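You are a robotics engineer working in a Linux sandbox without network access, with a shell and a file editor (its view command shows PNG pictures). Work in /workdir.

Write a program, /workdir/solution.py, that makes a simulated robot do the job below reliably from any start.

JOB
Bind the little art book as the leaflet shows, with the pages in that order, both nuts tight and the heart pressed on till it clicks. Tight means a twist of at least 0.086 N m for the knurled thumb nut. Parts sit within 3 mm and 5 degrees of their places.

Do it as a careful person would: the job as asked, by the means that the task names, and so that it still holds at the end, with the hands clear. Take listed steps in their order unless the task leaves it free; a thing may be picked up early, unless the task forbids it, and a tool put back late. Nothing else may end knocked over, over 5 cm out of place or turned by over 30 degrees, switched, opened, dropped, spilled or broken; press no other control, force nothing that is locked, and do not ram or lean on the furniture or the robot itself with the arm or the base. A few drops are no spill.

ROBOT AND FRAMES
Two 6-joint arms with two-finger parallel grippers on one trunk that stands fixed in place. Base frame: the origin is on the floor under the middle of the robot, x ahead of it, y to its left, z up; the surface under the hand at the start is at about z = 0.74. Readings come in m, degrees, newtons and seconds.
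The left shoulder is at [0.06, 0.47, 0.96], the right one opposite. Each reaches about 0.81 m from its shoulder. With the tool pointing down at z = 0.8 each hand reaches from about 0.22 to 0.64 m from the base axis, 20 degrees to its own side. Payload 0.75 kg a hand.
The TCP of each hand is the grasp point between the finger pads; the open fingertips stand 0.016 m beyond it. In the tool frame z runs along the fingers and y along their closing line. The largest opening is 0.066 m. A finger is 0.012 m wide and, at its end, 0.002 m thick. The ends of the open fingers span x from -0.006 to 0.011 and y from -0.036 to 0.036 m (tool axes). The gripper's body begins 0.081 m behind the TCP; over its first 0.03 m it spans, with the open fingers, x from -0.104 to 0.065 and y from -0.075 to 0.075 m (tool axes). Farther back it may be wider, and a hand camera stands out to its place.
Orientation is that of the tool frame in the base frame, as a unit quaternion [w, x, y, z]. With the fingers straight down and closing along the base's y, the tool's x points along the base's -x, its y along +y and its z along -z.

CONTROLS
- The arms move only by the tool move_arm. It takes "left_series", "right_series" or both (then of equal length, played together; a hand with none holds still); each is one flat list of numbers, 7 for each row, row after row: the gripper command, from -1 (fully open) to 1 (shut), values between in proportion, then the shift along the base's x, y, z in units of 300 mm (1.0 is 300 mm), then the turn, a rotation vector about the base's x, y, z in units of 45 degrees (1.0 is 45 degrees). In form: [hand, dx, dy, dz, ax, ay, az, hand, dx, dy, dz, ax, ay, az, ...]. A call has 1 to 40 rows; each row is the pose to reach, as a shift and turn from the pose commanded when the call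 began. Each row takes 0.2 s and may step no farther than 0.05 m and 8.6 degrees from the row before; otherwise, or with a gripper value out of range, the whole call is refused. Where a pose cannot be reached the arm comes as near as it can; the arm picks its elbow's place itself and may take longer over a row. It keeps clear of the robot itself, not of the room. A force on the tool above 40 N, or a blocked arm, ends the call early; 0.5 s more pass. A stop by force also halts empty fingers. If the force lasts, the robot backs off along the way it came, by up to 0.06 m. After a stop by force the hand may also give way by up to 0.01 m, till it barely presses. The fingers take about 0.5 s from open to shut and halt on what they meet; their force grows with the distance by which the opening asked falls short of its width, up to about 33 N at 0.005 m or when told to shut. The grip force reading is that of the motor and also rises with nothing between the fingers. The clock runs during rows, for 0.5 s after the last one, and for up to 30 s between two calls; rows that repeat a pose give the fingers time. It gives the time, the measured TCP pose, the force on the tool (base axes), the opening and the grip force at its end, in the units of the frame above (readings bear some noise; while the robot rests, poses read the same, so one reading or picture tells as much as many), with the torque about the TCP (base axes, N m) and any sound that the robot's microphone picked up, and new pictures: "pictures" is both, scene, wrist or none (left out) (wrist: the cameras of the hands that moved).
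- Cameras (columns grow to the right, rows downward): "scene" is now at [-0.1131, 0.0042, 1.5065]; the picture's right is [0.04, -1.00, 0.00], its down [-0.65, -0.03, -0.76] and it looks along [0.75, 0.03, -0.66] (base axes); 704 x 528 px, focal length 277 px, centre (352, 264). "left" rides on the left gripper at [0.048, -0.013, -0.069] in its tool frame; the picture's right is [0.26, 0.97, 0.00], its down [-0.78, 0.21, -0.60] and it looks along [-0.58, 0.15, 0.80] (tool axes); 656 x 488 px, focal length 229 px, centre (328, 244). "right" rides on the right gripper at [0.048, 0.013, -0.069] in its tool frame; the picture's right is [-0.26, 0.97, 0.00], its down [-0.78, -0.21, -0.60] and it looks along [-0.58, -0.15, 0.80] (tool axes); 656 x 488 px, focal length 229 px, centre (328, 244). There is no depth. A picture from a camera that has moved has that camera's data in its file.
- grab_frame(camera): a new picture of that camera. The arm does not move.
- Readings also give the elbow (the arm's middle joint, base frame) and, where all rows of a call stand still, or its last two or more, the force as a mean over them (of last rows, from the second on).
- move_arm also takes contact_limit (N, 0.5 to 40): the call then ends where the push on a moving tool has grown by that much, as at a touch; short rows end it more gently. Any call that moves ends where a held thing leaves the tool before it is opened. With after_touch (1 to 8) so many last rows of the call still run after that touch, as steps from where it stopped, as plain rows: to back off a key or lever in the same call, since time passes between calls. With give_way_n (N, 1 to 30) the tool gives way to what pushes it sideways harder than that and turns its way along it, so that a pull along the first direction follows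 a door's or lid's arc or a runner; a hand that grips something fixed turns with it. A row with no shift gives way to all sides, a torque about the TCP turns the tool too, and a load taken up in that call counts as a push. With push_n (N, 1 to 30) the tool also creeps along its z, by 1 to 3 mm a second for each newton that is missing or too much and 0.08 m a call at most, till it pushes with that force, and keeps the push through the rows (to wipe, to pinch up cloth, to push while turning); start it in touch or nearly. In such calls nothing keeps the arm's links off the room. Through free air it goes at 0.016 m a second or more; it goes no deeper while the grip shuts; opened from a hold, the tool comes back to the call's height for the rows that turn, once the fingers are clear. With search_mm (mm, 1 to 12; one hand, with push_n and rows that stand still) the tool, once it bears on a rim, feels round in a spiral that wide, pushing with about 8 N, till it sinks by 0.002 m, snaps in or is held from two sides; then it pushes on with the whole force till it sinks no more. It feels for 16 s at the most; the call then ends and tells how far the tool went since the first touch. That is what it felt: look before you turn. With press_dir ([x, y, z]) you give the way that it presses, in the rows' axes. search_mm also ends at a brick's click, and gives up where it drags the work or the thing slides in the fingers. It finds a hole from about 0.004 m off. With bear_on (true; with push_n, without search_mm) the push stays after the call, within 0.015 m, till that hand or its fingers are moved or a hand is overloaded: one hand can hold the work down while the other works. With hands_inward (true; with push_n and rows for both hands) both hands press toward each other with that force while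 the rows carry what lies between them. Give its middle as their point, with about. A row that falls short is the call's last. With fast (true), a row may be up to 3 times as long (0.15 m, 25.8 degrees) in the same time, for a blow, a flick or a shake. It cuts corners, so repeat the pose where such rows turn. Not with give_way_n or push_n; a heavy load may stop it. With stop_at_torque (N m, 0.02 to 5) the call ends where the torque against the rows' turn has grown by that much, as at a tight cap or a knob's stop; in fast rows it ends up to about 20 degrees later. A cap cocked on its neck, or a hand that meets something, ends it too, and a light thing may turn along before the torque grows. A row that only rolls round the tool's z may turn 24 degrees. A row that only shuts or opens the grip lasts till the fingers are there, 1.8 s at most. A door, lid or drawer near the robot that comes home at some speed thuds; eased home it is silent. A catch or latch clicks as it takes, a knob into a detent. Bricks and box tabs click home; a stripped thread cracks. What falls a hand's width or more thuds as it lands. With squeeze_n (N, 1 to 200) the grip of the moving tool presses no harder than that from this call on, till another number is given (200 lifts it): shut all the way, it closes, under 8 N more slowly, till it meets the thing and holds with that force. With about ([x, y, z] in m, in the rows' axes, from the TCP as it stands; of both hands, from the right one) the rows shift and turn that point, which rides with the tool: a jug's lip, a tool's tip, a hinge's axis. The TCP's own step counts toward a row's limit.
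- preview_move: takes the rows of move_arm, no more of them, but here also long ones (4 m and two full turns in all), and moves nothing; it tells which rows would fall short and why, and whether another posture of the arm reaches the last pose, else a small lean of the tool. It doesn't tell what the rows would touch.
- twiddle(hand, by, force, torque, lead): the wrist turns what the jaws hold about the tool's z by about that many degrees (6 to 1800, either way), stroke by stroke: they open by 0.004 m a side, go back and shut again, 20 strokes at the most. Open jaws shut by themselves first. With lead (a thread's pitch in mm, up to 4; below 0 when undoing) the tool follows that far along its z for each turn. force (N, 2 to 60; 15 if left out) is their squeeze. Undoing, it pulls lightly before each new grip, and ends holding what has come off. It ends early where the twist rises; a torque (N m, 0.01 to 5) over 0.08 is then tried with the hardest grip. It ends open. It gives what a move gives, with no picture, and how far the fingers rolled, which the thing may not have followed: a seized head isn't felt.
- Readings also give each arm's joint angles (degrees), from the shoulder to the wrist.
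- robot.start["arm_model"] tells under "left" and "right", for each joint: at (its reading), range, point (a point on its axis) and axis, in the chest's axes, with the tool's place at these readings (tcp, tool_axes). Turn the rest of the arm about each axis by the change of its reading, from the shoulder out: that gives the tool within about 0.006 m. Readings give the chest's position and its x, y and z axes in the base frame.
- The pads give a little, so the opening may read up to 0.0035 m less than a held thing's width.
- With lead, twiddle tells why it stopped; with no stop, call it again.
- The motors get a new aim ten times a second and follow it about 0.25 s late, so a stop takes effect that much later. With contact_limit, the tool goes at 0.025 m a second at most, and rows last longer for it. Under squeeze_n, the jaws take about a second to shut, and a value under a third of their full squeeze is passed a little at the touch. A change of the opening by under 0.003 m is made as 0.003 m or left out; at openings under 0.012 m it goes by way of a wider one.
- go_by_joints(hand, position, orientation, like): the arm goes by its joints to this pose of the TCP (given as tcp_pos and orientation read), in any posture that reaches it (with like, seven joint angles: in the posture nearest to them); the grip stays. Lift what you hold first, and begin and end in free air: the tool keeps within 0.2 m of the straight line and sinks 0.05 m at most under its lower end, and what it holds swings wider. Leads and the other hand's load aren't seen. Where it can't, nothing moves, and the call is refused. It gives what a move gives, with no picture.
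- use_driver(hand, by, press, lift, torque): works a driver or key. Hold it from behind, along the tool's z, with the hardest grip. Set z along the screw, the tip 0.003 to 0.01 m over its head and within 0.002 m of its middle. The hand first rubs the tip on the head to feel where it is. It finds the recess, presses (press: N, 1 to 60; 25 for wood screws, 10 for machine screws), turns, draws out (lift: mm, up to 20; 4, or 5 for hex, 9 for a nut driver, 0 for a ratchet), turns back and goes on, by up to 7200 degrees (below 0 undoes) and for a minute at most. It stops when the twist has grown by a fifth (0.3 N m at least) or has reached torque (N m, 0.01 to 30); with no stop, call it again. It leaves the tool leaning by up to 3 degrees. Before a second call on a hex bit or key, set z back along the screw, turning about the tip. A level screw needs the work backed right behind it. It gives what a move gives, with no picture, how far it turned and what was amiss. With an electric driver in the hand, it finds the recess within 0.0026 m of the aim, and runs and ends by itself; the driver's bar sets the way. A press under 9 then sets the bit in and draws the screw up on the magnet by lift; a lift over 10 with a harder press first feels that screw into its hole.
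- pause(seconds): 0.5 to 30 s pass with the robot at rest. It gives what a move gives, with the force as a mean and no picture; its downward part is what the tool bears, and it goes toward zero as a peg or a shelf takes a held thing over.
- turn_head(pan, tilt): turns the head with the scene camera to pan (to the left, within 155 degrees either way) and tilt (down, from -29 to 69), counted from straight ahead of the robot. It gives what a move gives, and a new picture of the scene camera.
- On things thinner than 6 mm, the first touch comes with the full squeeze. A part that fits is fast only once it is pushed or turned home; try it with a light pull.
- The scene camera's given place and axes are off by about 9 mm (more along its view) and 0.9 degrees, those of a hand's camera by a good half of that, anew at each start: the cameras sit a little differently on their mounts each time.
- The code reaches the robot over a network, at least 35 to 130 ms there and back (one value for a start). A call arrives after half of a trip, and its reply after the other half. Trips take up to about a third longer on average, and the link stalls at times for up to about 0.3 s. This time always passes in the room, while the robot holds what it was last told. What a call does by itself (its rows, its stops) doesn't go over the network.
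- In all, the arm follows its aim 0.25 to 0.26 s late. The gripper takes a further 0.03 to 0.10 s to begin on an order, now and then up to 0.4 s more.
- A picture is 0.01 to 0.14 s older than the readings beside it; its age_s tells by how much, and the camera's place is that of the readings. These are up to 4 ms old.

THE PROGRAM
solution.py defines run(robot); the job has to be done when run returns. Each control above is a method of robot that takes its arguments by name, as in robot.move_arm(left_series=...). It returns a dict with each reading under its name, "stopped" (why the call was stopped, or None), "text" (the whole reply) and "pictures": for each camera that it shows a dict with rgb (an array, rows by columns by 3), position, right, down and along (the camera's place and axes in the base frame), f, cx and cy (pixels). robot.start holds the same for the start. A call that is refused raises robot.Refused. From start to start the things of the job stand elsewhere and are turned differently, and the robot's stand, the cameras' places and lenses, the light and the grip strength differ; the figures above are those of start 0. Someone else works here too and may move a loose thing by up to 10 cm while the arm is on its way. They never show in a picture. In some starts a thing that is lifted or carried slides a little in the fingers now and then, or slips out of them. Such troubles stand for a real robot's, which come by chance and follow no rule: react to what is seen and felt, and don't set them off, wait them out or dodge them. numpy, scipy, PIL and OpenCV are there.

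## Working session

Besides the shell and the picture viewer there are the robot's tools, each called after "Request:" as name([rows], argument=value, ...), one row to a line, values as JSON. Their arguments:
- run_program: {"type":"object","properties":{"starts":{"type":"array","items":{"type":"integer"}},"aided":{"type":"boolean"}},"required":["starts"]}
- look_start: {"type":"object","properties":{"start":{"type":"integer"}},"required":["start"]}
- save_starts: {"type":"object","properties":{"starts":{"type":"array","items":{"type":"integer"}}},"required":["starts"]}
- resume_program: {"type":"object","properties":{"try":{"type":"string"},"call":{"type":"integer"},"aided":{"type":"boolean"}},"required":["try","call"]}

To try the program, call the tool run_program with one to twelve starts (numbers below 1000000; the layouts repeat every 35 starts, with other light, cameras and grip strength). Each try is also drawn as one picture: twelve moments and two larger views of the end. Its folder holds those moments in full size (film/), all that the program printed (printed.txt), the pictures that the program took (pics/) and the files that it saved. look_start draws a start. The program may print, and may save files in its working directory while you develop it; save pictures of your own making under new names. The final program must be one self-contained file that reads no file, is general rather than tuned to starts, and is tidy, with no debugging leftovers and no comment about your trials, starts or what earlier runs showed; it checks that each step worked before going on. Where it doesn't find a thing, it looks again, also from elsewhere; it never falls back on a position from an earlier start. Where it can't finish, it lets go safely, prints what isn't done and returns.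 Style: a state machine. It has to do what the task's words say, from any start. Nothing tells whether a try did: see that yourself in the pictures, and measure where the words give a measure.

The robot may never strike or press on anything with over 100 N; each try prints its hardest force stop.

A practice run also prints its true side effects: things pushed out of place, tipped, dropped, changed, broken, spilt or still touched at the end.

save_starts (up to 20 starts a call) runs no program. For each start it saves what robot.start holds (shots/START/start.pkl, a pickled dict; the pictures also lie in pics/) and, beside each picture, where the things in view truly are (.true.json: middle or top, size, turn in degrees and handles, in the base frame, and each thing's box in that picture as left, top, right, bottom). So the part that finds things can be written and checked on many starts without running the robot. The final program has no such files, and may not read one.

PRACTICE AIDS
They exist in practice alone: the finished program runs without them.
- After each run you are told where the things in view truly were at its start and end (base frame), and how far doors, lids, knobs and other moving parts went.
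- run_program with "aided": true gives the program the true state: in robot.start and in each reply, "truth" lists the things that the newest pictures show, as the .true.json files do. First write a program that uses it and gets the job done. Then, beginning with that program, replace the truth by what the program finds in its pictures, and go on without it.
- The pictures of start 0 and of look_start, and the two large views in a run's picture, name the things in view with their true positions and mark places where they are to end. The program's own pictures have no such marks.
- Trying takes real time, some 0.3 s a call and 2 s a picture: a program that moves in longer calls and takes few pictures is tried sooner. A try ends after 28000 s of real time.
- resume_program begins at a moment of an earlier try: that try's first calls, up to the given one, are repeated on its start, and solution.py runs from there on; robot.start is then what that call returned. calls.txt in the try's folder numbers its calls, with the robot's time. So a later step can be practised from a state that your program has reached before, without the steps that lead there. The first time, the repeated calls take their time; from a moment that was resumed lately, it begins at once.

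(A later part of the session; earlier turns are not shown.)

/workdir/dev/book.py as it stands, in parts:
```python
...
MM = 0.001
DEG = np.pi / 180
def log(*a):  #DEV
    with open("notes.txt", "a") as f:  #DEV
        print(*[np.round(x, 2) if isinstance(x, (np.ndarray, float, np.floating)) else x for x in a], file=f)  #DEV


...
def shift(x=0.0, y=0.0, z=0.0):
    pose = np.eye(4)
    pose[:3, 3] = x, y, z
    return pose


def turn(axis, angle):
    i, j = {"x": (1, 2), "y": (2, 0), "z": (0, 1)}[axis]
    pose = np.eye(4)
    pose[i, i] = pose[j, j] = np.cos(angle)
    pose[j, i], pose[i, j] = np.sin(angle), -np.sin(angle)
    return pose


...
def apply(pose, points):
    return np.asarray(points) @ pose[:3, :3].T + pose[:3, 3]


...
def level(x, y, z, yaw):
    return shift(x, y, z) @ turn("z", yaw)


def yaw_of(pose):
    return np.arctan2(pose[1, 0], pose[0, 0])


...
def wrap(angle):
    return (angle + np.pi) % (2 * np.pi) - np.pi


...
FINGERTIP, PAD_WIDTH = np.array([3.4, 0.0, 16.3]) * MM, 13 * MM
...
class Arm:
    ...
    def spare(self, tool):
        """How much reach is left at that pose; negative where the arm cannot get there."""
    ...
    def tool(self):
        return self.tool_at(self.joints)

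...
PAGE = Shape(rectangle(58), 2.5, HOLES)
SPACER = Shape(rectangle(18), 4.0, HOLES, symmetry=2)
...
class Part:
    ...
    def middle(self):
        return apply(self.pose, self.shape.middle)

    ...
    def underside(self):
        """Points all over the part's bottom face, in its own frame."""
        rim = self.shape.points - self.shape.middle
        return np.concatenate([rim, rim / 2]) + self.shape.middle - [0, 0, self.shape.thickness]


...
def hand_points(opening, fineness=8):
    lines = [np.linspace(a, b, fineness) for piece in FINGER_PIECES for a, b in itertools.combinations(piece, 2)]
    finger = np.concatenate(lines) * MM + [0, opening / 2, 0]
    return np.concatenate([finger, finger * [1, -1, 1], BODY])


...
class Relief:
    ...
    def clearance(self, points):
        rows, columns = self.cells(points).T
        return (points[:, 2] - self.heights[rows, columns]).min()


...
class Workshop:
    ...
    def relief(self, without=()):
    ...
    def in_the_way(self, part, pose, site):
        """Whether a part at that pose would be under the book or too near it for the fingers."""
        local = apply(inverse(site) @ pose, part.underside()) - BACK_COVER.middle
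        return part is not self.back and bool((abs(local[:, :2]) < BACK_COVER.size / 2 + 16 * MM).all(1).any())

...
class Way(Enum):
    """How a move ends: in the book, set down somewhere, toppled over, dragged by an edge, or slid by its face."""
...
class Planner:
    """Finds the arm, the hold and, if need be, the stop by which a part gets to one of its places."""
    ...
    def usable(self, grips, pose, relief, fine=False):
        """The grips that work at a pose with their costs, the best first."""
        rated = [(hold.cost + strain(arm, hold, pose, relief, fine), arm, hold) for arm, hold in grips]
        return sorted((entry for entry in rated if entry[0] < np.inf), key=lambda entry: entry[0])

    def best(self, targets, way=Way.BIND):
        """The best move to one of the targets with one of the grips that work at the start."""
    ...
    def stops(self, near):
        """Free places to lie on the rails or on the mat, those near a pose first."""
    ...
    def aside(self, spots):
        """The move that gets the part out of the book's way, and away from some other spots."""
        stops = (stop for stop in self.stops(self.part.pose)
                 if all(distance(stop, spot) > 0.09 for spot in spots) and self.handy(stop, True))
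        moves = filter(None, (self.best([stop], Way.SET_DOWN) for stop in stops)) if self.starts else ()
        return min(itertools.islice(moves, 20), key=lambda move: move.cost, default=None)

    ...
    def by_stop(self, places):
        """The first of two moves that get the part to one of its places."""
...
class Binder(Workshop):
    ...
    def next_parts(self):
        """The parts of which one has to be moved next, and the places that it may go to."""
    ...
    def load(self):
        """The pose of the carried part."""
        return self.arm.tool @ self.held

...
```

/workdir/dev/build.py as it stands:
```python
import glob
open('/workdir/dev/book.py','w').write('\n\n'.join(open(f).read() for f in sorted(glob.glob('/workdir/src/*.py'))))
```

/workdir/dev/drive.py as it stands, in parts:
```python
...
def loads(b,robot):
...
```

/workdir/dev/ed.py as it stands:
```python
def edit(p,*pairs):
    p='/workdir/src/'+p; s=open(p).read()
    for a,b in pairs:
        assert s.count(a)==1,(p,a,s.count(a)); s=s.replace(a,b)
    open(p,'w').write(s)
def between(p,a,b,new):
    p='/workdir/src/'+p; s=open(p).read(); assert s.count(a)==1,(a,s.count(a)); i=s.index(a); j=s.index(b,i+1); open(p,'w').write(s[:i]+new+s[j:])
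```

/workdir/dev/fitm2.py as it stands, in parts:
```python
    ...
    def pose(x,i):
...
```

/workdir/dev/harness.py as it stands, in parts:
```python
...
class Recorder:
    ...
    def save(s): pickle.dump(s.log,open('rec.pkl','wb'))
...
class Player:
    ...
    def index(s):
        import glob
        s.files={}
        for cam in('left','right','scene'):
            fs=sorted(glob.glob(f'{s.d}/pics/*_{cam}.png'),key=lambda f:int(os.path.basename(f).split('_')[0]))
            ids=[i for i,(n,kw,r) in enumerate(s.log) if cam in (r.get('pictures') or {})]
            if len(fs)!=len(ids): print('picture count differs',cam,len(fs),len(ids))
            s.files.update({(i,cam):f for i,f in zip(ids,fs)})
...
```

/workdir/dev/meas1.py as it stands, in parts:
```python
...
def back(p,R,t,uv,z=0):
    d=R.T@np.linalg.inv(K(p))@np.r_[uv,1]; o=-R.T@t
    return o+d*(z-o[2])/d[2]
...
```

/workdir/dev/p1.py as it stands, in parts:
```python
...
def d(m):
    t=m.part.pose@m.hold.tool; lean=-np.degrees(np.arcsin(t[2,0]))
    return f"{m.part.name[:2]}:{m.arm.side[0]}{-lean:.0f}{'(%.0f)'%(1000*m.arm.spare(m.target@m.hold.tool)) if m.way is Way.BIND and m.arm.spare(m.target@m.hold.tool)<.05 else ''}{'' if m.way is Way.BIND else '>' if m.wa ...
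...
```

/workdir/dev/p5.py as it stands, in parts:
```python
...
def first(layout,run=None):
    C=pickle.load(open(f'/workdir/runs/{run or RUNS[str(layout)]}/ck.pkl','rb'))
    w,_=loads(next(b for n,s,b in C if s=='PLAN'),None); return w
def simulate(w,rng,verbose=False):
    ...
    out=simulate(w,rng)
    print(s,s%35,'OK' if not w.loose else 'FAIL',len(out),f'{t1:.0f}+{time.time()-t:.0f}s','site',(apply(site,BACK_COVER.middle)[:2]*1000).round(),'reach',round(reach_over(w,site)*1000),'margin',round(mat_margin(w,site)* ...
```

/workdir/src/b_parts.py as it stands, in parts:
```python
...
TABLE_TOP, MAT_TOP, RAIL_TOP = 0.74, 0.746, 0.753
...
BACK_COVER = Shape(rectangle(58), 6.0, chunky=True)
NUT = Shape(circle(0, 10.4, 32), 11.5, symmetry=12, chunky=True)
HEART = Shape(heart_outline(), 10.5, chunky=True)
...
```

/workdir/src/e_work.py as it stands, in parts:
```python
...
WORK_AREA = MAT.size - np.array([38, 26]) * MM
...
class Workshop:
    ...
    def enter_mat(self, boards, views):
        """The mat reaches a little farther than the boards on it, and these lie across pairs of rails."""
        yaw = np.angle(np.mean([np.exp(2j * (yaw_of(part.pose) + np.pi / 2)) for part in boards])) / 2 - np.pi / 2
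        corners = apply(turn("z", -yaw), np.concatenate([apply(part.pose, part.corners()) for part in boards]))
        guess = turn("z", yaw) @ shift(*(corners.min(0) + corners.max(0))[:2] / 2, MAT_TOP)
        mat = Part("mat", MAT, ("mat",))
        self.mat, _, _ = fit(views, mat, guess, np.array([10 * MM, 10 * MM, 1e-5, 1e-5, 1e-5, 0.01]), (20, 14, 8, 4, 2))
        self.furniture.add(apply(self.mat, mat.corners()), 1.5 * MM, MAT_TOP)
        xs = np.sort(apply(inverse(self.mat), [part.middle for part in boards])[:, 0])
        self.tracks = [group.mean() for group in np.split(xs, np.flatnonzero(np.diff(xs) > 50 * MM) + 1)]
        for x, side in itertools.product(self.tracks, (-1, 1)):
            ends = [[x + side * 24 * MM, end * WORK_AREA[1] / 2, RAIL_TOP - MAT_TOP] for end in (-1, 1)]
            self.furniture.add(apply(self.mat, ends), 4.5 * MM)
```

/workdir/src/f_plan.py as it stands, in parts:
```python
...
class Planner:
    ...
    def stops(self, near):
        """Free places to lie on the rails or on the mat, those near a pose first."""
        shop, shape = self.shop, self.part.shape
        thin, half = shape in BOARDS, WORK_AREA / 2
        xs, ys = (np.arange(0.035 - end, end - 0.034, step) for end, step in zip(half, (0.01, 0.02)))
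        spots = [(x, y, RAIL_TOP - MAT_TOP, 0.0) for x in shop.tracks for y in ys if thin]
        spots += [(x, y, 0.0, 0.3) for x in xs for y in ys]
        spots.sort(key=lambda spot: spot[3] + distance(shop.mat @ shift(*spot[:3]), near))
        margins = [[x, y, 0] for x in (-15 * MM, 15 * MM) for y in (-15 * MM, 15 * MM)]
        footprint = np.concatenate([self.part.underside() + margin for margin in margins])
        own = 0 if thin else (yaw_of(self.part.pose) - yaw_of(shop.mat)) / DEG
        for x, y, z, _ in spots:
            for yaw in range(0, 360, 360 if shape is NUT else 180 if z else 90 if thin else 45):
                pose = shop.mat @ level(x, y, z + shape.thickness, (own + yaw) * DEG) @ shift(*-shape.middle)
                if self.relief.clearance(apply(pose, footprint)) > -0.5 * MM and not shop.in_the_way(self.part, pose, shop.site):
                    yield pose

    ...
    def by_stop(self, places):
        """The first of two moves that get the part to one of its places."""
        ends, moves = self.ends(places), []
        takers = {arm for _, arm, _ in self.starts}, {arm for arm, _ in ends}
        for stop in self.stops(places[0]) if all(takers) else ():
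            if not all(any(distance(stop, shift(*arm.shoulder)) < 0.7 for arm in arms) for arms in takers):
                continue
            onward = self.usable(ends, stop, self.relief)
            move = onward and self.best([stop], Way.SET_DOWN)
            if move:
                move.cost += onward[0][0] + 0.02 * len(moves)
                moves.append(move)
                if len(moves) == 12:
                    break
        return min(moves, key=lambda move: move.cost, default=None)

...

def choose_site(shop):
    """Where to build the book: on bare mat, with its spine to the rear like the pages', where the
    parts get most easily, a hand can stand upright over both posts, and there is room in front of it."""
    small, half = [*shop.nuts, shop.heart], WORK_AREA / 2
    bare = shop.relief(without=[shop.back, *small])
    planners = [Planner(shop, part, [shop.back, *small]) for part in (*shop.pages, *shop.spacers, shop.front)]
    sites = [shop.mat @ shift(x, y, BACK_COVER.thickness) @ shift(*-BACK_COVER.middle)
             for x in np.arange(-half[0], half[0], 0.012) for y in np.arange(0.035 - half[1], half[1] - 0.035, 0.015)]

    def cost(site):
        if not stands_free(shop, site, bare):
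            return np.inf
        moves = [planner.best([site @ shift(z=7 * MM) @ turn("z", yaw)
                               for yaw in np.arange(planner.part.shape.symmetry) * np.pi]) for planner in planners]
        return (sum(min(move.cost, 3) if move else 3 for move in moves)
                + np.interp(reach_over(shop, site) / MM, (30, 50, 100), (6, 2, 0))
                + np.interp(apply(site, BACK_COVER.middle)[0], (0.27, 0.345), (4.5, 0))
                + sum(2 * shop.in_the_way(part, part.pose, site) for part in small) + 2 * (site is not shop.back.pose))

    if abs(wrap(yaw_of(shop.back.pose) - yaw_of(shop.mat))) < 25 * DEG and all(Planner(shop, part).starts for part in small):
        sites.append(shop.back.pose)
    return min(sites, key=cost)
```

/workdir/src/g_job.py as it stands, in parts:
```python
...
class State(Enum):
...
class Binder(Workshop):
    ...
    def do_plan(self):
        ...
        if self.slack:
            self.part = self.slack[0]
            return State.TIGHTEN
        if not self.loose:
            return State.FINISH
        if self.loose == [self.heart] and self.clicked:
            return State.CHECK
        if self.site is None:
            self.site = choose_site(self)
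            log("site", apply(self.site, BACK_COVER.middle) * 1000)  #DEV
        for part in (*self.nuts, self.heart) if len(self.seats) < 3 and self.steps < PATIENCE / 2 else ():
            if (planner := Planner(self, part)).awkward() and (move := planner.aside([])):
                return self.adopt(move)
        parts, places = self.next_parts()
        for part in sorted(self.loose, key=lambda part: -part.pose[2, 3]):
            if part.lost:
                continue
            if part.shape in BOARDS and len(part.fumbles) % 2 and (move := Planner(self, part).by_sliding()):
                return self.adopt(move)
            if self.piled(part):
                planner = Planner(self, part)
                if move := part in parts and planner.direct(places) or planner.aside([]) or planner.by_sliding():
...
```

```bash
cd /workdir/dev; cat > z9.py <<'E'
from p5 import *
C=pickle.load(open('/workdir/runs/064_start210/ck.pkl','rb')); j,_=loads(C[-3][2],None)
parts,places=j.next_parts(); print(SPACER.size,PAGE.size,PAGE.middle)
p=min(parts,key=lambda p:p.middle[0]); pl=Planner(j,p,without=[*j.nuts,j.heart])
ends=pl.ends(places)
margins = [[x, y, 0] for x in (-15 * MM, 15 * MM) for y in (-15 * MM, 15 * MM)]
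fp=np.concatenate([p.underside()+m for m in margins])
for z,xs in((0.75,(0.37,0.38,0.39,0.40,0.41,0.42)),(0.744,(0.28,0.30,0.32,0.335))):
  for x in xs:
    for y in (-0.04,-0.02,0,0.02,0.035,0.05):
      for yaw in range(0,180,30):
        stop=level(x,y,z,yaw*DEG)
        if pl.relief.clearance(apply(stop,fp))<-0.5*MM or j.in_the_way(p,stop,j.site): continue
        on=pl.usable(ends,stop,pl.relief); mv=pl.best([stop,stop@turn('z',np.pi)],Way.SET_DOWN)
        print(x,y,yaw,on and (round(on[0][0],1),round(on[0][1].spare(stop@on[0][2].tool)*1000)),mv and (round(mv.cost,1),d(mv),round(mv.arm.spare(mv.target@mv.hold.tool)*1000)))
t=time.time(); print(pl.by_stop(places),time.time()-t)
y=j.pages[4]; py=Planner(j,y); print([(round(c,1),a.side) for c,a,h in py.starts if a.side=='left'][:3]); m=py.aside([y.pose]); print(m and (d(m),m.cost,m.target[:3,3]))
E
python3 z9.py 2>&1 | cut -c1-150 | awk 'NR<60 || NR%4==0 || /^\[|^None|^Move|^\(/' | head -120
```

```text
[0.11  0.018] [0.11  0.058] [ 0.   -0.02  0.  ]
0.37 0 30 (np.float64(3.1), 32) (np.float64(3.2), 'sp:r-0>', 35)
0.37 0 60 (np.float64(3.1), 33) (np.float64(3.2), 'sp:r-0>', 29)
0.37 0.02 0 (3.0, 50) (np.float64(3.6), 'sp:r-0>', 17)
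0.37 0.02 30 (np.float64(3.0), 49) (np.float64(3.5), 'sp:r5>', 35)
0.37 0.035 0 (3.0, 59) (np.float64(3.9), 'sp:r5>', 14)
0.37 0.035 150 (3.0, 64) None
0.37 0.05 0 (3.0, 71) (np.float64(4.3), 'sp:r10>', 9)
0.37 0.05 150 (3.0, 76) None
0.38 0 30 (np.float64(3.2), 26) (np.float64(3.3), 'sp:r-0>', 30)
0.38 0.02 0 (np.float64(3.0), 45) (np.float64(3.7), 'sp:r5>', 22)
0.38 0.02 30 (np.float64(3.0), 43) (np.float64(3.5), 'sp:r5>', 29)
0.38 0.035 0 (3.0, 53) (np.float64(4.1), 'sp:r10>', 18)
0.38 0.035 150 (3.0, 58) None
0.38 0.05 0 (3.0, 65) (np.float64(4.4), 'sp:r15>', 13)
0.38 0.05 150 (3.0, 70) None
0.39 0.02 0 (np.float64(3.1), 39) (np.float64(3.9), 'sp:r5>', 16)
0.39 0.02 30 (np.float64(3.1), 37) (np.float64(3.6), 'sp:r5>', 24)
0.39 0.035 0 (3.0, 51) (np.float64(4.2), 'sp:r10>', 13)
0.39 0.035 150 (3.0, 52) None
0.39 0.05 0 (3.0, 59) (np.float64(4.6), 'sp:r15>', 9)
0.4 0.02 0 (np.float64(3.1), 33) (np.float64(4.0), 'sp:r10>', 21)
0.4 0.02 30 (np.float64(3.1), 31) (np.float64(3.7), 'sp:r10>', 35)
0.4 0.035 0 (np.float64(3.0), 45) (np.float64(4.3), 'sp:r15>', 17)
0.4 0.035 30 (np.float64(3.0), 43) (np.float64(3.9), 'sp:r15>', 39)
0.4 0.05 0 (3.0, 52) (np.float64(4.7), 'sp:r20>', 12)
0.41 0.02 0 (np.float64(3.2), 27) (np.float64(4.1), 'sp:r10>', 16)
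0.41 0.02 30 (np.float64(3.2), 25) (np.float64(3.8), 'sp:r10>', 30)
0.41 0.035 0 (np.float64(3.1), 39) (np.float64(4.5), 'sp:r15>', 12)
0.41 0.035 30 (np.float64(3.1), 37) (np.float64(4.0), 'sp:r15>', 33)
0.41 0.05 0 (3.0, 50) (np.float64(4.9), 'sp:r20>', 8)
0.42 0.02 0 (np.float64(3.3), 21) (np.float64(4.3), 'sp:r15>', 20)
0.42 0.02 30 (np.float64(3.4), 19) (np.float64(3.9), 'sp:r10>', 24)
0.42 0.035 0 (np.float64(3.1), 32) (np.float64(4.6), 'sp:r20>', 16)
0.42 0.035 30 (np.float64(3.1), 31) (np.float64(4.1), 'sp:r15>', 28)
0.42 0.05 0 (np.float64(3.0), 44) (np.float64(5.0), 'sp:r25>', 11)
0.28 -0.04 0 (np.float64(3.1), 38) (np.float64(3.2), 'sp:r-0>', 111)
0.28 -0.04 30 (np.float64(3.3), 42) (np.float64(3.4), 'sp:r5>', 93)
0.28 -0.04 60 (3.2, 52) (np.float64(3.6), 'sp:r10>', 72)
0.28 -0.04 90 (np.float64(3.0), 43) (np.float64(3.0), 'sp:r-0>', 109)
0.28 -0.04 120 [] (np.float64(3.5), 'sp:r10>', 116)
0.28 -0.04 150 (np.float64(3.1), 37) (np.float64(3.4), 'sp:r5>', 113)
0.28 -0.02 0 (3.0, 56) (np.float64(3.2), 'sp:r-0>', 93)
0.28 -0.02 30 (3.2, 59) (np.float64(3.4), 'sp:r5>', 76)
0.28 -0.02 60 (3.2, 70) (np.float64(3.6), 'sp:r10>', 54)
0.28 -0.02 90 (3.0, 61) (np.float64(3.0), 'sp:r-0>', 91)
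0.28 -0.02 120 (np.float64(3.9), 17) (np.float64(3.5), 'sp:r10>', 116)
0.28 -0.02 150 (3.0, 55) (np.float64(3.4), 'sp:r5>', 95)
0.28 0 0 (3.0, 74) (np.float64(3.2), 'sp:r-0>', 75)
0.28 0 30 (3.2, 77) (np.float64(3.4), 'sp:r5>', 58)
0.28 0 60 (3.2, 88) (np.float64(3.6), 'sp:r10>', 36)
0.28 0 90 (3.0, 79) (np.float64(3.0), 'sp:r-0>', 73)
0.28 0 120 (np.float64(3.6), 35) (np.float64(3.8), 'sp:r15>', 107)
0.28 0 150 (3.0, 73) (np.float64(3.4), 'sp:r5>', 78)
0.28 0.02 0 (3.0, 92) (np.float64(3.2), 'sp:r-0>', 57)
0.28 0.02 30 (3.2, 95) (np.float64(3.4), 'sp:r5>', 40)
0.28 0.02 60 (3.2, 106) (np.float64(4.0), 'sp:r10>', 18)
0.28 0.02 90 (3.0, 97) (np.float64(3.0), 'sp:r-0>', 55)
0.28 0.02 120 (3.5, 53) (np.float64(3.8), 'sp:r15>', 90)
0.28 0.02 150 (3.0, 91) (np.float64(3.4), 'sp:r5>', 60)
0.28 0.035 90 (3.0, 110) (np.float64(3.0), 'sp:r-0>', 47)
0.28 0.05 30 (3.2, 121) (np.float64(3.9), 'sp:r5>', 13)
0.28 0.05 150 (3.0, 118) (np.float64(3.5), 'sp:r5>', 33)
0.3 -0.02 60 (3.0, 51) (np.float64(3.1), 'sp:r-0>', 82)
0.3 0 90 (3.0, 70) (np.float64(3.0), 'sp:r-0>', 64)
0.3 0.02 120 (3.0, 81) (np.float64(3.0), 'sp:r-0>', 51)
0.3 0.05 60 (3.0, 113) (np.float64(3.4), 'sp:r-5>', 38)
0.32 -0.02 90 (np.float64(3.0), 43) (np.float64(3.0), 'sp:r-0>', 72)
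0.32 0.05 90 (3.0, 104) (np.float64(3.4), 'sp:r5>', 33)
0.335 0.02 90 (3.0, 70) (np.float64(3.1), 'sp:r-0>', 36)
None 1.0329067707061768
[(np.float64(0.7), 'left'), (np.float64(0.8), 'left'), (np.float64(0.8), 'left')]
('ye:l30>', np.float64(0.737790132104653), array([0.52389626, 0.27526082, 0.75511948]))
```

```bash
cd /workdir/dev; cat > z9.py <<'E'
from p5 import *
C=pickle.load(open('/workdir/runs/064_start210/ck.pkl','rb')); j,_=loads(C[-3][2],None)
parts,places=j.next_parts(); print(j.mat)
p=min(parts,key=lambda p:p.middle[0]); pl=Planner(j,p,without=[*j.nuts,j.heart])
ends=pl.ends(places)
for stop in pl.stops(places[0]):
    if stop[0,3]<0.45 and -0.05<stop[1,3]<0.08:
        on=pl.usable(ends,stop,pl.relief); mv=pl.best([stop],Way.SET_DOWN)
        print((stop[:3,3]*1000).round(1),round(yaw_of(stop)/DEG),len(on),bool(mv))
E
python3 z9.py 2>&1 | cut -c1-150 | head -50
```

```text
[[ 0.02504772  0.99968626  0.0000184   0.52526632]
 [-0.99968626  0.02504772 -0.00001346  0.1008019 ]
 [-0.00001392 -0.00001805  1.          0.7456171 ]
 [ 0.          0.          0.          1.        ]]
[429.4  54.4 749.6] 1 0 False
[429.4  54.4 749.6] -179 0 False
[409.4  53.9 749.6] 1 0 False
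[409.4  53.9 749.6] -179 0 False
[449.4  54.9 749.6] 1 0 False
[449.4  54.9 749.6] -179 0 False
[429.6  44.4 749.6] 1 0 False
[429.6  44.4 749.6] -179 0 False
[409.7  43.9 749.6] 1 0 False
[409.7  43.9 749.6] -179 0 False
[449.6  44.9 749.6] 1 0 False
[449.6  44.9 749.6] -179 0 False
[429.9  34.4 749.6] 1 0 False
[429.9  34.4 749.6] -179 0 False
[409.9  33.9 749.6] 1 0 False
[409.9  33.9 749.6] -179 0 False
[449.9  34.9 749.6] 1 0 False
[449.9  34.9 749.6] -179 0 False
[430.2  24.4 749.6] 1 0 False
[430.2  24.4 749.6] -179 0 False
[410.2  23.9 749.6] 1 0 False
[410.2  23.9 749.6] -179 0 False
[430.4  14.4 749.6] 1 0 False
[430.4  14.4 749.6] -179 0 False
[410.4  13.9 749.6] 1 0 False
[410.4  13.9 749.6] -179 0 False
```

```bash
cd /workdir; python3 - <<'E'
import sys; sys.path.insert(0,'/workdir/dev')
from ed import *
edit('e_work.py',('''        self.mat, _, _ = fit(views, mat, guess, np.array([10 * MM, 10 * MM, 1e-5, 1e-5, 1e-5, 0.01]), (20, 14, 8, 4, 2))
''','''        pose, _, _ = fit(views, mat, guess, np.array([10 * MM, 10 * MM, 1e-5, 1e-5, 1e-5, 0.01]), (20, 14, 8, 4, 2))
        self.mat = level(*pose[:2, 3], MAT_TOP, yaw_of(pose))
'''))
edit('f_plan.py',('''            for yaw in range(0, 360, 360 if shape is NUT else 180 if z else 90 if thin else 45):''',
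'''            for yaw in range(0, 360, 180 if z else {NUT: 360, HEART: 45, SPACER: 30}.get(shape, 90)):'''),
('''                move.cost += onward[0][0] + 0.02 * len(moves)
                moves.append(move)
                if len(moves) == 12:''','''                move.cost += onward[0][0] + 0.01 * len(moves)
                moves.append(move)
                if len(moves) == 36:'''))
between('f_plan.py','def choose_site(shop):','    def cost(site):','''def choose_site(shop):
    """Where to build the book: on bare mat, where the parts get most easily, a hand can stand upright over both
    posts, and there is room in front of it. Its spine is to the rear like the pages', or as nearly so as will do."""
    small, half = [*shop.nuts, shop.heart], WORK_AREA / 2
    bare = shop.relief(without=[shop.back, *small])
    planners = [Planner(shop, part, [shop.back, *small]) for part in (*shop.pages, *shop.spacers, shop.front)]
    spots = [shop.mat @ shift(x, y, BACK_COVER.thickness)
             for x in np.arange(-half[0], half[0], 0.012) for y in np.arange(0.035 - half[1], half[1] - 0.035, 0.015)]
    may_stay = abs(wrap(yaw_of(shop.back.pose) - yaw_of(shop.mat))) < 25 * DEG and all(Planner(shop, part).starts for part in small)

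''')
s=open('src/f_plan.py').read(); print(s[s.index('def choose_site'):])
E
cat dev/ed.py; ls runs/063_start32/pics | grep png | sort -n | sed -n 48,66p | tr '\n' ' '; grep -n "^class Shape" -B2 -A3 src/b_parts.py
```

```text
def choose_site(shop):
    """Where to build the book: on bare mat, where the parts get most easily, a hand can stand upright over both
    posts, and there is room in front of it. Its spine is to the rear like the pages', or as nearly so as will do."""
    small, half = [*shop.nuts, shop.heart], WORK_AREA / 2
    bare = shop.relief(without=[shop.back, *small])
    planners = [Planner(shop, part, [shop.back, *small]) for part in (*shop.pages, *shop.spacers, shop.front)]
    spots = [shop.mat @ shift(x, y, BACK_COVER.thickness)
             for x in np.arange(-half[0], half[0], 0.012) for y in np.arange(0.035 - half[1], half[1] - 0.035, 0.015)]
    may_stay = abs(wrap(yaw_of(shop.back.pose) - yaw_of(shop.mat))) < 25 * DEG and all(Planner(shop, part).starts for part in small)

    def cost(site):
        if not stands_free(shop, site, bare):
            return np.inf
        moves = [planner.best([site @ shift(z=7 * MM) @ turn("z", yaw)
                               for yaw in np.arange(planner.part.shape.symmetry) * np.pi]) for planner in planners]
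        return (sum(min(move.cost, 3) if move else 3 for move in moves)
                + np.interp(reach_over(shop, site) / MM, (30, 50, 100), (6, 2, 0))
                + np.interp(apply(site, BACK_COVER.middle)[0], (0.27, 0.345), (4.5, 0))
                + sum(2 * shop.in_the_way(part, part.pose, site) for part in small) + 2 * (site is not shop.back.pose))

    if abs(wrap(yaw_of(shop.back.pose) - yaw_of(shop.mat))) < 25 * DEG and all(Planner(shop, part).starts for part in small):
        sites.append(shop.back.pose)
    return min(sites, key=cost)

def edit(p,*pairs):
    p='/workdir/src/'+p; s=open(p).read()
    for a,b in pairs:
        assert s.count(a)==1,(p,a,s.count(a)); s=s.replace(a,b)
    open(p,'w').write(s)
def between(p,a,b,new):
    p='/workdir/src/'+p; s=open(p).read(); assert s.count(a)==1,(a,s.count(a)); i=s.index(a); j=s.index(b,i+1); open(p,'w').write(s[:i]+new+s[j:])
146_right.png 148_right.png 164_right.png 167_right.png 170_right.png 175_left.png 178_left.png 182_left.png 185_left.png 188_left.png 193_right.png 196_right.png 199_right.png 203_right.png 206_right.png 209_right.png 214_left.png 217_left.png 220_left.png 26-
27-
28:class Shape:
29-    """A flat part, from the outlines of its top face in mm; its frame lies in that face.
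30-    A board is seen by its top face, a chunky part by its whole silhouette."""
31-
```

```bash
cd /workdir; python3 - <<'E'
import sys; sys.path.insert(0,'/workdir/dev')
from ed import *
edit('f_plan.py',('''    if abs(wrap(yaw_of(shop.back.pose) - yaw_of(shop.mat))) < 25 * DEG and all(Planner(shop, part).starts for part in small):
        sites.append(shop.back.pose)
    return min(sites, key=cost)''','''    for yaw in range(0, 181, 25):
        sites = [spot @ turn("z", angle * DEG) @ shift(*-BACK_COVER.middle) for spot in spots for angle in {-yaw, yaw}]
        site = min(sites + [shop.back.pose] * may_stay, key=cost)
        if cost(site) < np.inf:
            return site
    return None'''),
('''    may_stay = abs(wrap(yaw_of(shop.back.pose) - yaw_of(shop.mat))) < 25 * DEG and all(Planner(shop, part).starts for part in small)
''','''    may_stay = (all(Planner(shop, part).starts for part in small)
                and bool(abs(wrap(yaw_of(shop.back.pose) - yaw_of(shop.mat))) < 25 * DEG))
'''))
edit('g_job.py',('''            self.site = choose_site(self)
            log("site", apply(self.site, BACK_COVER.middle) * 1000)  #DEV
''','''            self.site = choose_site(self)
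            if self.site is None:
                self.complaints.append("There is no free place for the book within reach.")
                return State.FINISH
            log("site", apply(self.site, BACK_COVER.middle) * 1000, yaw_of(self.site) / DEG)  #DEV
'''))
E
python3 dev/build.py; cd dev; sed -i "s/w,_=loads(next(b for n,s,b in C if s=='PLAN'),None); return w/w,_=loads(next(b for n,s,b in C if s=='PLAN'),None); w.mat=level(*w.mat[:2,3],MAT_TOP,yaw_of(w.mat)); w.furniture.heights[abs(w.furniture.heights-RAIL_TOP)<.001]=RAIL_TOP; return w/; s/'reach',round/round(yaw_of(site)\/DEG),'reach',round/" p5.py
(timeout 280 python3 p5.py 0 35 70 140 > /tmp/a.txt 2>&1 &) ; timeout 280 python3 p5.py 33 68 103 32; sleep 5; cat /tmp/a.txt
cd ..; ls runs/063_start32/pics | grep png | sort -n | sed -n 40,52p | tr '\n' ' '
```

```text
33 33 OK 22 3+37s site [392.  61.] -143 reach 43 margin 33
68 33 OK 21 3+23s site [392.  71.] -143 reach 51 margin 33
103 33 OK 21 2+20s site [395.  58.] -143 reach 39 margin 33
32 32 OK 22 4+22s site [364.  70.] -89 reach 51 margin 40
0 0 OK 30 3+29s site [407. 143.] -89 reach 76 margin 40
35 0 OK 31 3+28s site [408. 143.] -89 reach 76 margin 40
70 0 OK 30 3+23s site [408. 146.] -89 reach 77 margin 40
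098_right.png 103_left.png 105_left.png 109_left.png 111_left.png 127_left.png 140_right.png 142_right.png 146_right.png 148_right.png 164_right.png 167_right.png 170_right.png 
```

```bash
cd /workdir; python3 - <<'E'
from PIL import Image
ims=[Image.open(f'runs/063_start32/pics/{n}_right.png').convert('RGB') for n in (140,142,146,148,164,167)]
W=Image.new('RGB',(656*3,488*2))
for k,i in enumerate(ims): W.paste(i,(656*(k%3),488*(k//3)))
W.resize((1640,813)).save('/tmp/v.png')
E
sed -n 42,57p runs/064_start32/notes.txt | cut -c1-170; sed -n '/    def approach/,$p' src/a_core.py | head -120
```

```text
@ 110 PLAN 118
PLAN heart right SET_DOWN [658.89 -53.21 753.87] [485.54  22.94 760.24] 5.01
@ 110 LOOK 120
   examine heart 2 43 0.69 [3.31] [660.49 -54.12 751.3 ] [  8.74 -17.32 155.28]
  seen [ 2.24  1.4  -2.77] [-3.9  -0.28 -6.34]
@ 116 PICK 126
      home 1.5 [ -3.08  -1.76 -18.59]
      home 0.7 [ -1.94  -1.66 -11.48]
      home 0.35 [-0.53 -1.63 -5.37]
      home 0.25 [-0.03  0.93 -2.59]
      home 0.25 [0.49 1.09 0.52]
    homed right 3.9 [0.49 1.09 0.52] [-0.19  0.24  0.06]
  sunk 0.18 [ 1.5  -0.62  1.32]
  gripped 25.2 29.9
  lifted 25.2
@ 127 SET_DOWN 129
    def approach(self, tool):
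        """Axes (outward, sideways, up) for coming down to a pose, and how steep the way has to be
        for the shoulder and the forearm's roll to run as they will in a descent after it."""
        outward = self.outward(tool)
        axes = np.array([outward, np.cross([0, 0, 1], outward), [0, 0, 1]])
        above = shift(*np.array([2, 0, 20]) * MM @ axes) @ tool
        out, side, up = (self.joints_for(above) - self.joints_for(shift(*-axis * MM) @ above) for axis in axes)
        axes[1] *= 1 if side[3] * up[3] > 0 else -1
        return axes, np.clip(1.3 * out[1] / max(-up[1], 1e-5), 1.5, 30)

    def home_in(self, goal, held, tolerance, tries=6):
        """Bring the frame `held` (given in the tool) onto goal. It comes down from one side, so that
        no joint has to reverse on the way or in a descent after it. Returns the sideways miss."""
        tool = goal @ inverse(held)
        axes, steepness = self.approach(tool)
        slant = np.array([min(1, 4 / steepness), 0.8, min(4, steepness)]) * MM
        for left in reversed(range(tries)):
            self.glide(*(shift(*(lead * slant + [0, 0, rise * MM]) @ axes) @ tool for lead, rise in ((6.5, 11), (3, 7))),
                       speed=0.06)
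            if left and abs(gap(self.tool @ held, goal)[5]) > tolerance / (50 * MM):
                continue
            for lead, rise in (1.5, 4.5), (0.7, 2.5), (0.35, 1), *[(0.25, -0.25 * min(4, steepness))] * 2:
                miss = axes @ gap(self.tool @ held, goal)[:3]
                step = np.minimum(miss + lead * slant + [0, 0, rise * MM], 0)
                step[0] = max(step[0], step[2] / steepness)
                log("      home", lead, miss * 1000)  #DEV
                if step[2] < -0.6 * MM:
                    height = self.tool[2, 3] + step[2]
                    self.creep(step @ axes)
                    if self.tool[2, 3] > height + 8 * MM:
                        raise Setback("something holds the hand up")
            miss = np.hypot(*gap(self.tool @ held, goal)[:2])
            log("    homed", self.side, round(steepness, 1), axes @ gap(self.tool @ held, goal)[:3] * 1000, gap(self.tool @ held, goal)[3:] / DEG)  #DEV
            if miss < tolerance:
                break
        return miss

    def sink(self, depth, stride=5 * MM):
        """Go straight down by depth, or till something bears the hand. Returns what is left of the way."""
        goal = self.tool[2, 3] - depth
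        while (left := self.tool[2, 3] - goal) > 0.5 * MM and self.preload < 3 * MM:
            step = min(left, stride)
            self.creep([0, 0, -step])
            self.preload = max(0.0, self.preload + step - left + self.tool[2, 3] - goal)
        return self.tool[2, 3] - goal

    def ease(self):
        """Take back a push, so that the hand stays where it is when it lets go."""
        if self.preload > 1.5 * MM:
            self.creep([0, 0, self.preload])
        self.preload = 0.0

    def wiggle(self, angle):
        """Roll the wrist to and fro, all else staying as it is."""
        height = self.tool[2, 3]
        self.play([self.aim @ turn("z", share * angle) for share in (1, 1, 0, -1, -1, 0, 1, 1, 0, -1, -1, 0)])
        self.preload = min(2 * MM, max(0.0, self.preload + self.tool[2, 3] - height))

    def bear_down(self, force, depth=0.0):
        """Push straight down with about that force on what the tool rests on, or will within depth."""
        q = self.joints_for(shift(z=-depth) @ self.tool)
        frames = self.chain(q + self.flaws[:6])
        self.sense, self.preload = np.zeros(6), 0.0
        q += self.lag(q, self.sense) + COMPLIANCE * self.torques(frames, frames[-1][:3, 3], force)
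        step = gap(self.aim, self.chain(q)[-1])
        rows = int(np.linalg.norm(step[:3]) / (3 * MM)) + 1
        self.play([moved(self.aim, step * (k + 1) / rows) for k in range(rows)])

    @property
    def twist(self):
        """The torque against screwing in, with the wrist's own friction."""
        return -np.dot(self.reply[self.side + "_ft_torque"], pose_read(self.reply, self.side)[:3, 2])

    def wound_back(self, tool):
        """That pose with the wrist rolled back as far as it goes, ready to screw something in."""
        return tool @ turn("z", self.sign * self.joints_for(tool)[5] - ROLL_RANGE)

    @property
    def roll_left(self):
        return ROLL_RANGE + self.sign * self.joints[5]

    def roll(self, angle, step, **options):
        """Roll the wrist as for screwing in. Returns whether it ran without a stop on torque."""
        rolls = np.linspace(0, angle, int(angle / step) + 2)[1:]
        return self.play([self.aim @ turn("z", roll) for roll in rolls], **options)

    def work_fingers(self, grip, rolls=(0.0, 0.0), **options):
        """Move the fingers, the hand staying in place. One that presses on something may count as short of its pose then."""
        self.grip = grip
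        try:
            self.play([self.aim @ turn("z", roll) for roll in rolls], **options)
        except Setback:
            self.take_aim()

    def set_opening(self, opening, **options):
        self.work_fingers(float(np.clip(1 - 2 * opening / FULL_OPENING, -1, 1)), **options)

    def squeeze(self, force):
        self.work_fingers(1.0, squeeze_n=force)

    def grips(self, width):
        return self.grip == 1 and -4 * MM < self.opening - width < 2.5 * MM

    def release(self, **options):
        self.set_opening(self.opening + 14 * MM, **options)
```

View /tmp/v.png

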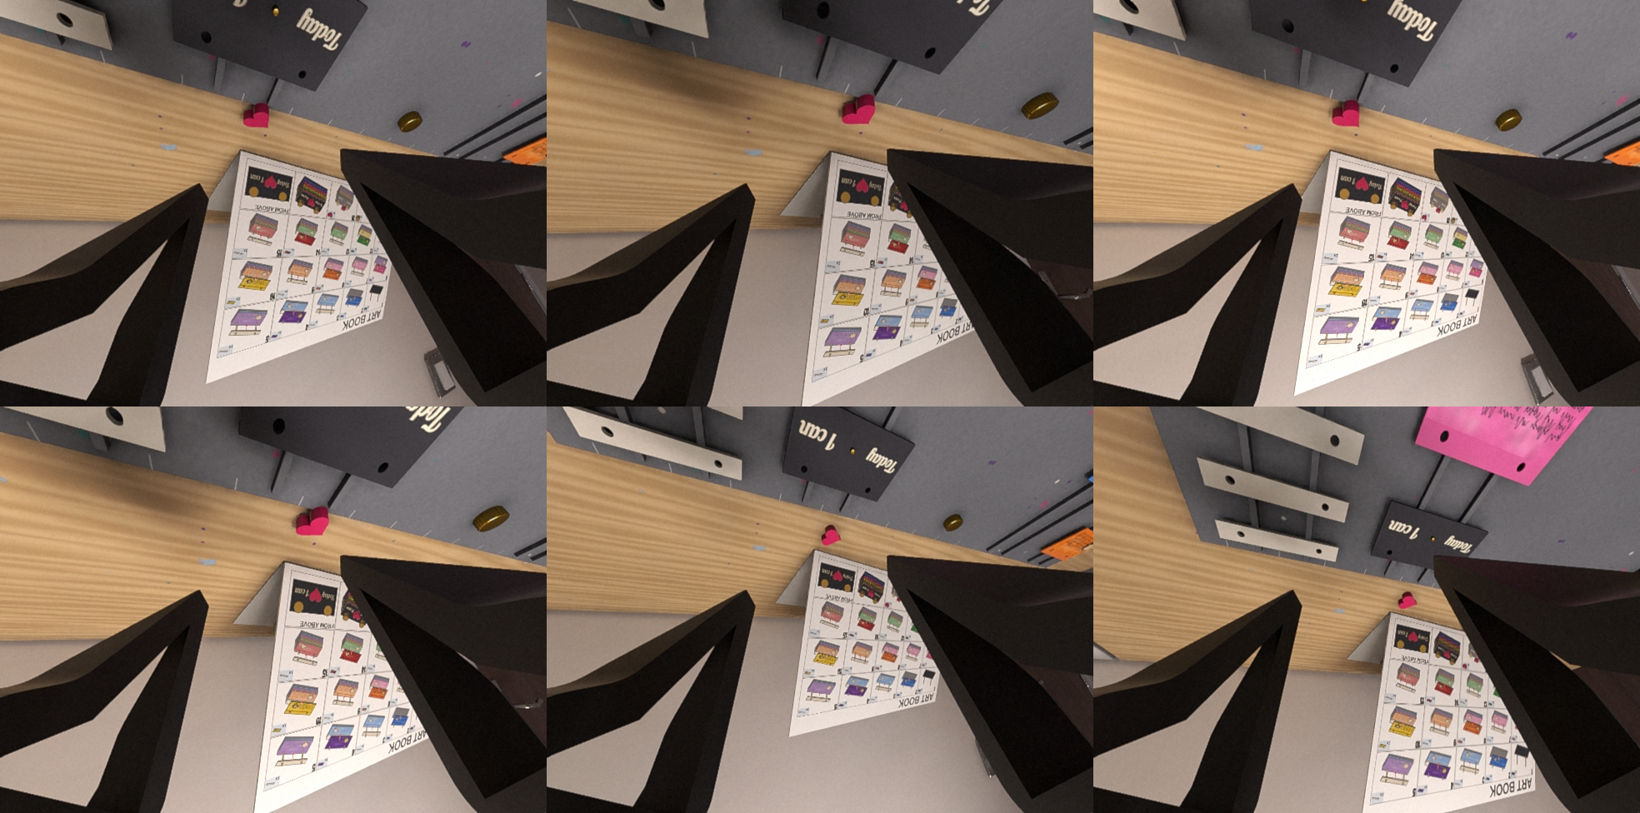

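```bash
cd /workdir/dev; cat > z9.py <<'E'
from p5 import *
C=pickle.load(open('/workdir/runs/064_start32/ck.pkl','rb'))
j,_=loads([b for n,s,b in C if n==116][0],None)
p=j.heart; pl=Planner(j,p); print(p.middle*1000,HEART.size,HEART.middle, np.degrees(np.arccos(p.pose[2,2])))
def info(h,a):
    t=p.pose@h.tool; tip=apply(h.tool,FINGERTIP); c=[apply(h.tool,FINGERTIP+[s*PAD_WIDTH/2,0,0]) for s in(1,-1)]; c=min(c,key=lambda q:q[2])
    ax=h.tool[:3,2]*[1,1,0]; ax=ax/(np.linalg.norm(ax)+1e-9)
    return f'lean {np.degrees(np.arccos(-t[2,2])):.0f} rel {np.degrees(np.arccos(-h.tool[2,2])):.0f} yaw {np.degrees(np.arctan2(-h.tool[0,1],h.tool[1,1])):.0f} depth {h.depth*1000:.1f} corner {(c-HEART.middle)@ax*1000:.1f} spare {a.spare(t)*1000:.0f} clear {pl.relief.clearance(apply(t,hand_points(h.opening)))*1000:.1f} w {h.width*1000:.1f}'
print('used',info(j.move.hold,j.move.arm))
for c,a,h in pl.starts: print(round(c,2),a.side,info(h,a))
print(HEART.outlines[0].round(4)[::3]*1000)
E
python3 z9.py 2>&1 | cut -c1-150 | head -60; grep -n "FINGER_PIECES" -A6 ../src/b_parts.py ../src/c_vision.py | head -20; sed -n '/    def in_hand/,/    def beside_posts/p' ../src/g_job.py | tail -n +14 | head -70
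```

```text
[661.38425633 -51.9150015  750.94913788] [0.02965882 0.02706046] [ 0.         -0.00240727  0.        ] 19.33784054549073
used lean 47 rel 65 yaw -135 depth 8.0 corner 3.9 spare -4 clear -0.2 w 25.7
7.39 right lean 47 rel 65 yaw -135 depth 4.5 corner -3.6 spare 10 clear 0.6 w 25.7
[[ -0.3   5.9]
 [ -5.3  10.9]
 [-13.5   8.1]
 [-13.5  -0.9]
 [ -5.3  -9. ]
 [ -0.  -15.9]
 [  5.3  -9. ]
 [ 13.5  -0.9]
 [ 13.5   8.1]
 [  5.3  10.9]
 [  0.3   5.9]]
../src/c_vision.py:6:FINGER_PIECES = (
../src/c_vision.py-7-    [[-3, 0, 16.3], [9.8, 0, 16.3], [8.2, 6, 11.2], [-23, 6, -54.5], [5.5, 4, -34.5], [24, 28, -53.5], [-35, 24, -71]],
../src/c_vision.py-8-    [[-11, 5.5, 0], [27, 20, -48], [28.5, 26, -47.5], [29, 8, -50.5], [26.5, 26, -54], [-9, 6, -66], [18, 27, -68.5],
../src/c_vision.py-9-     [-12, 5, -80], [-38, 40, -98.5]])
../src/c_vision.py-10-
../src/c_vision.py-11-
../src/c_vision.py-12-def likeness(colours, names):
--
../src/c_vision.py:74:            for piece, side in itertools.product(FINGER_PIECES, (1, -1)):
../src/c_vision.py-75-                self.hide(apply(mount, (np.array(piece) * MM + [0, self.opening / 2, 0]) * [1, side, 1]), 5)
../src/c_vision.py-76-
../src/c_vision.py-77-    @property
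../src/c_vision.py-78-    def camera(self):
../src/c_vision.py-79-        return self.bearer.camera_at(self.stance, self.bearer.flaws)
../src/c_vision.py-80-
        self.held = inverse(tool) @ pose if seen else held
        view.hide(apply(inverse(view.camera) @ tool @ self.held, part.corners()), 3)
        return view

    @property
    def load(self):
        """The pose of the carried part."""
        return self.arm.tool @ self.held

    def lower(self, z, stride=5 * MM):
        """Lower the carried part to a height. Returns by how much it has stayed above."""
        return self.arm.sink(self.load[2, 3] - z, stride)

    def let_go(self, pose):
        arm = self.arm
        arm.ease()
        arm.release()
        self.carried.pose, self.carried = pose, None
        arm.rise(self.clear_height())

    def clear_height(self):
        """How far the hand has to rise to be clear of what it has been working on."""
        near = self.back.pose is not None and distance(self.arm.tool, self.back.pose) < 0.1
        return np.clip(near * (self.tips[2, 3] + 35 * MM - self.arm.tool[2, 3]) if near else 0, 30 * MM, 0.1)

    def do_set_down(self):
        part, arm, target = self.part, self.arm, self.move.target
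        self.travel(arm.drawn_in(shift(z=35 * MM) @ target @ inverse(self.held)))
        if part is not self.back:
            with contextlib.suppress(Setback):
                self.in_hand()
        arm.home_in(shift(z=4 * MM) @ target, self.held, 2 * MM, tries=2)
        short = self.lower(target[2, 3] - 0.5 * MM)
        overhang = part.lowest(self.load) - apply(arm.tool, hand_points(arm.opening))[:, 2].min()
        log("  set down", short * 1000, overhang * 1000)  #DEV
        if short > 4 * MM + max(0.0, overhang):
            raise Setback("something lies under the " + part.name)
        self.let_go(level(*target[:2, 3], part.lowest(target) + part.shape.thickness, yaw_of(target)))
        if self.move.way is Way.TURN_OVER:
            part.face_down = False
            return self.miss(part)
        if self.setbacks:
            return State.SEARCH
        return State.LOCATE if part is self.back else State.PLAN

    # Boards

    def find_posts(self, view, posts=POSTS):
        """Refine the book's place by the tips of its posts. Returns their frame, or None if one does not show."""
        spread = np.array([0.7 * MM, 0.7 * MM, 0.5 * MM, 1e-4, 1e-4, 0.8 * DEG])
        tips, _, _ = fit([view], Part("posts", Pins(posts), ()), self.tips, spread, (4, 3, 2))
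        shares = [fit([view], Part("post", Pins([post]), ()), tips, spread / 100, (2,))[2] for post in posts]
        log("  posts", np.array(shares), gap(self.tips, tips)[:3] * 1000, gap(self.tips, tips)[5] / DEG)  #DEV
        if min(shares) < 0.35:
            return None
        self.place_book(tips)
        return tips

    def top_guesses(self):
        """Where the book's uppermost board may be: where it was, or turned about one of the posts."""
        angles, posts = np.array([12, -12, 24, -24, 36, -36]) * DEG, apply(self.back.pose, POSTS)
        return [self.top.pose] + [shift(*post) @ turn("z", angle) @ shift(*-post) @ self.top.pose
                                  for angle in angles for post in posts]

    def find_book(self, views):
        """Refine the book's place by its uppermost board."""
        fits = []
        for guess in self.top_guesses():
            fits.append(fit(views, self.top, guess, ANYHOW * [1, 1, 0.5, 1, 1, 1], (12, 6, 4, 2, 2)))
            if fits[-1][2] > 0.65:
```

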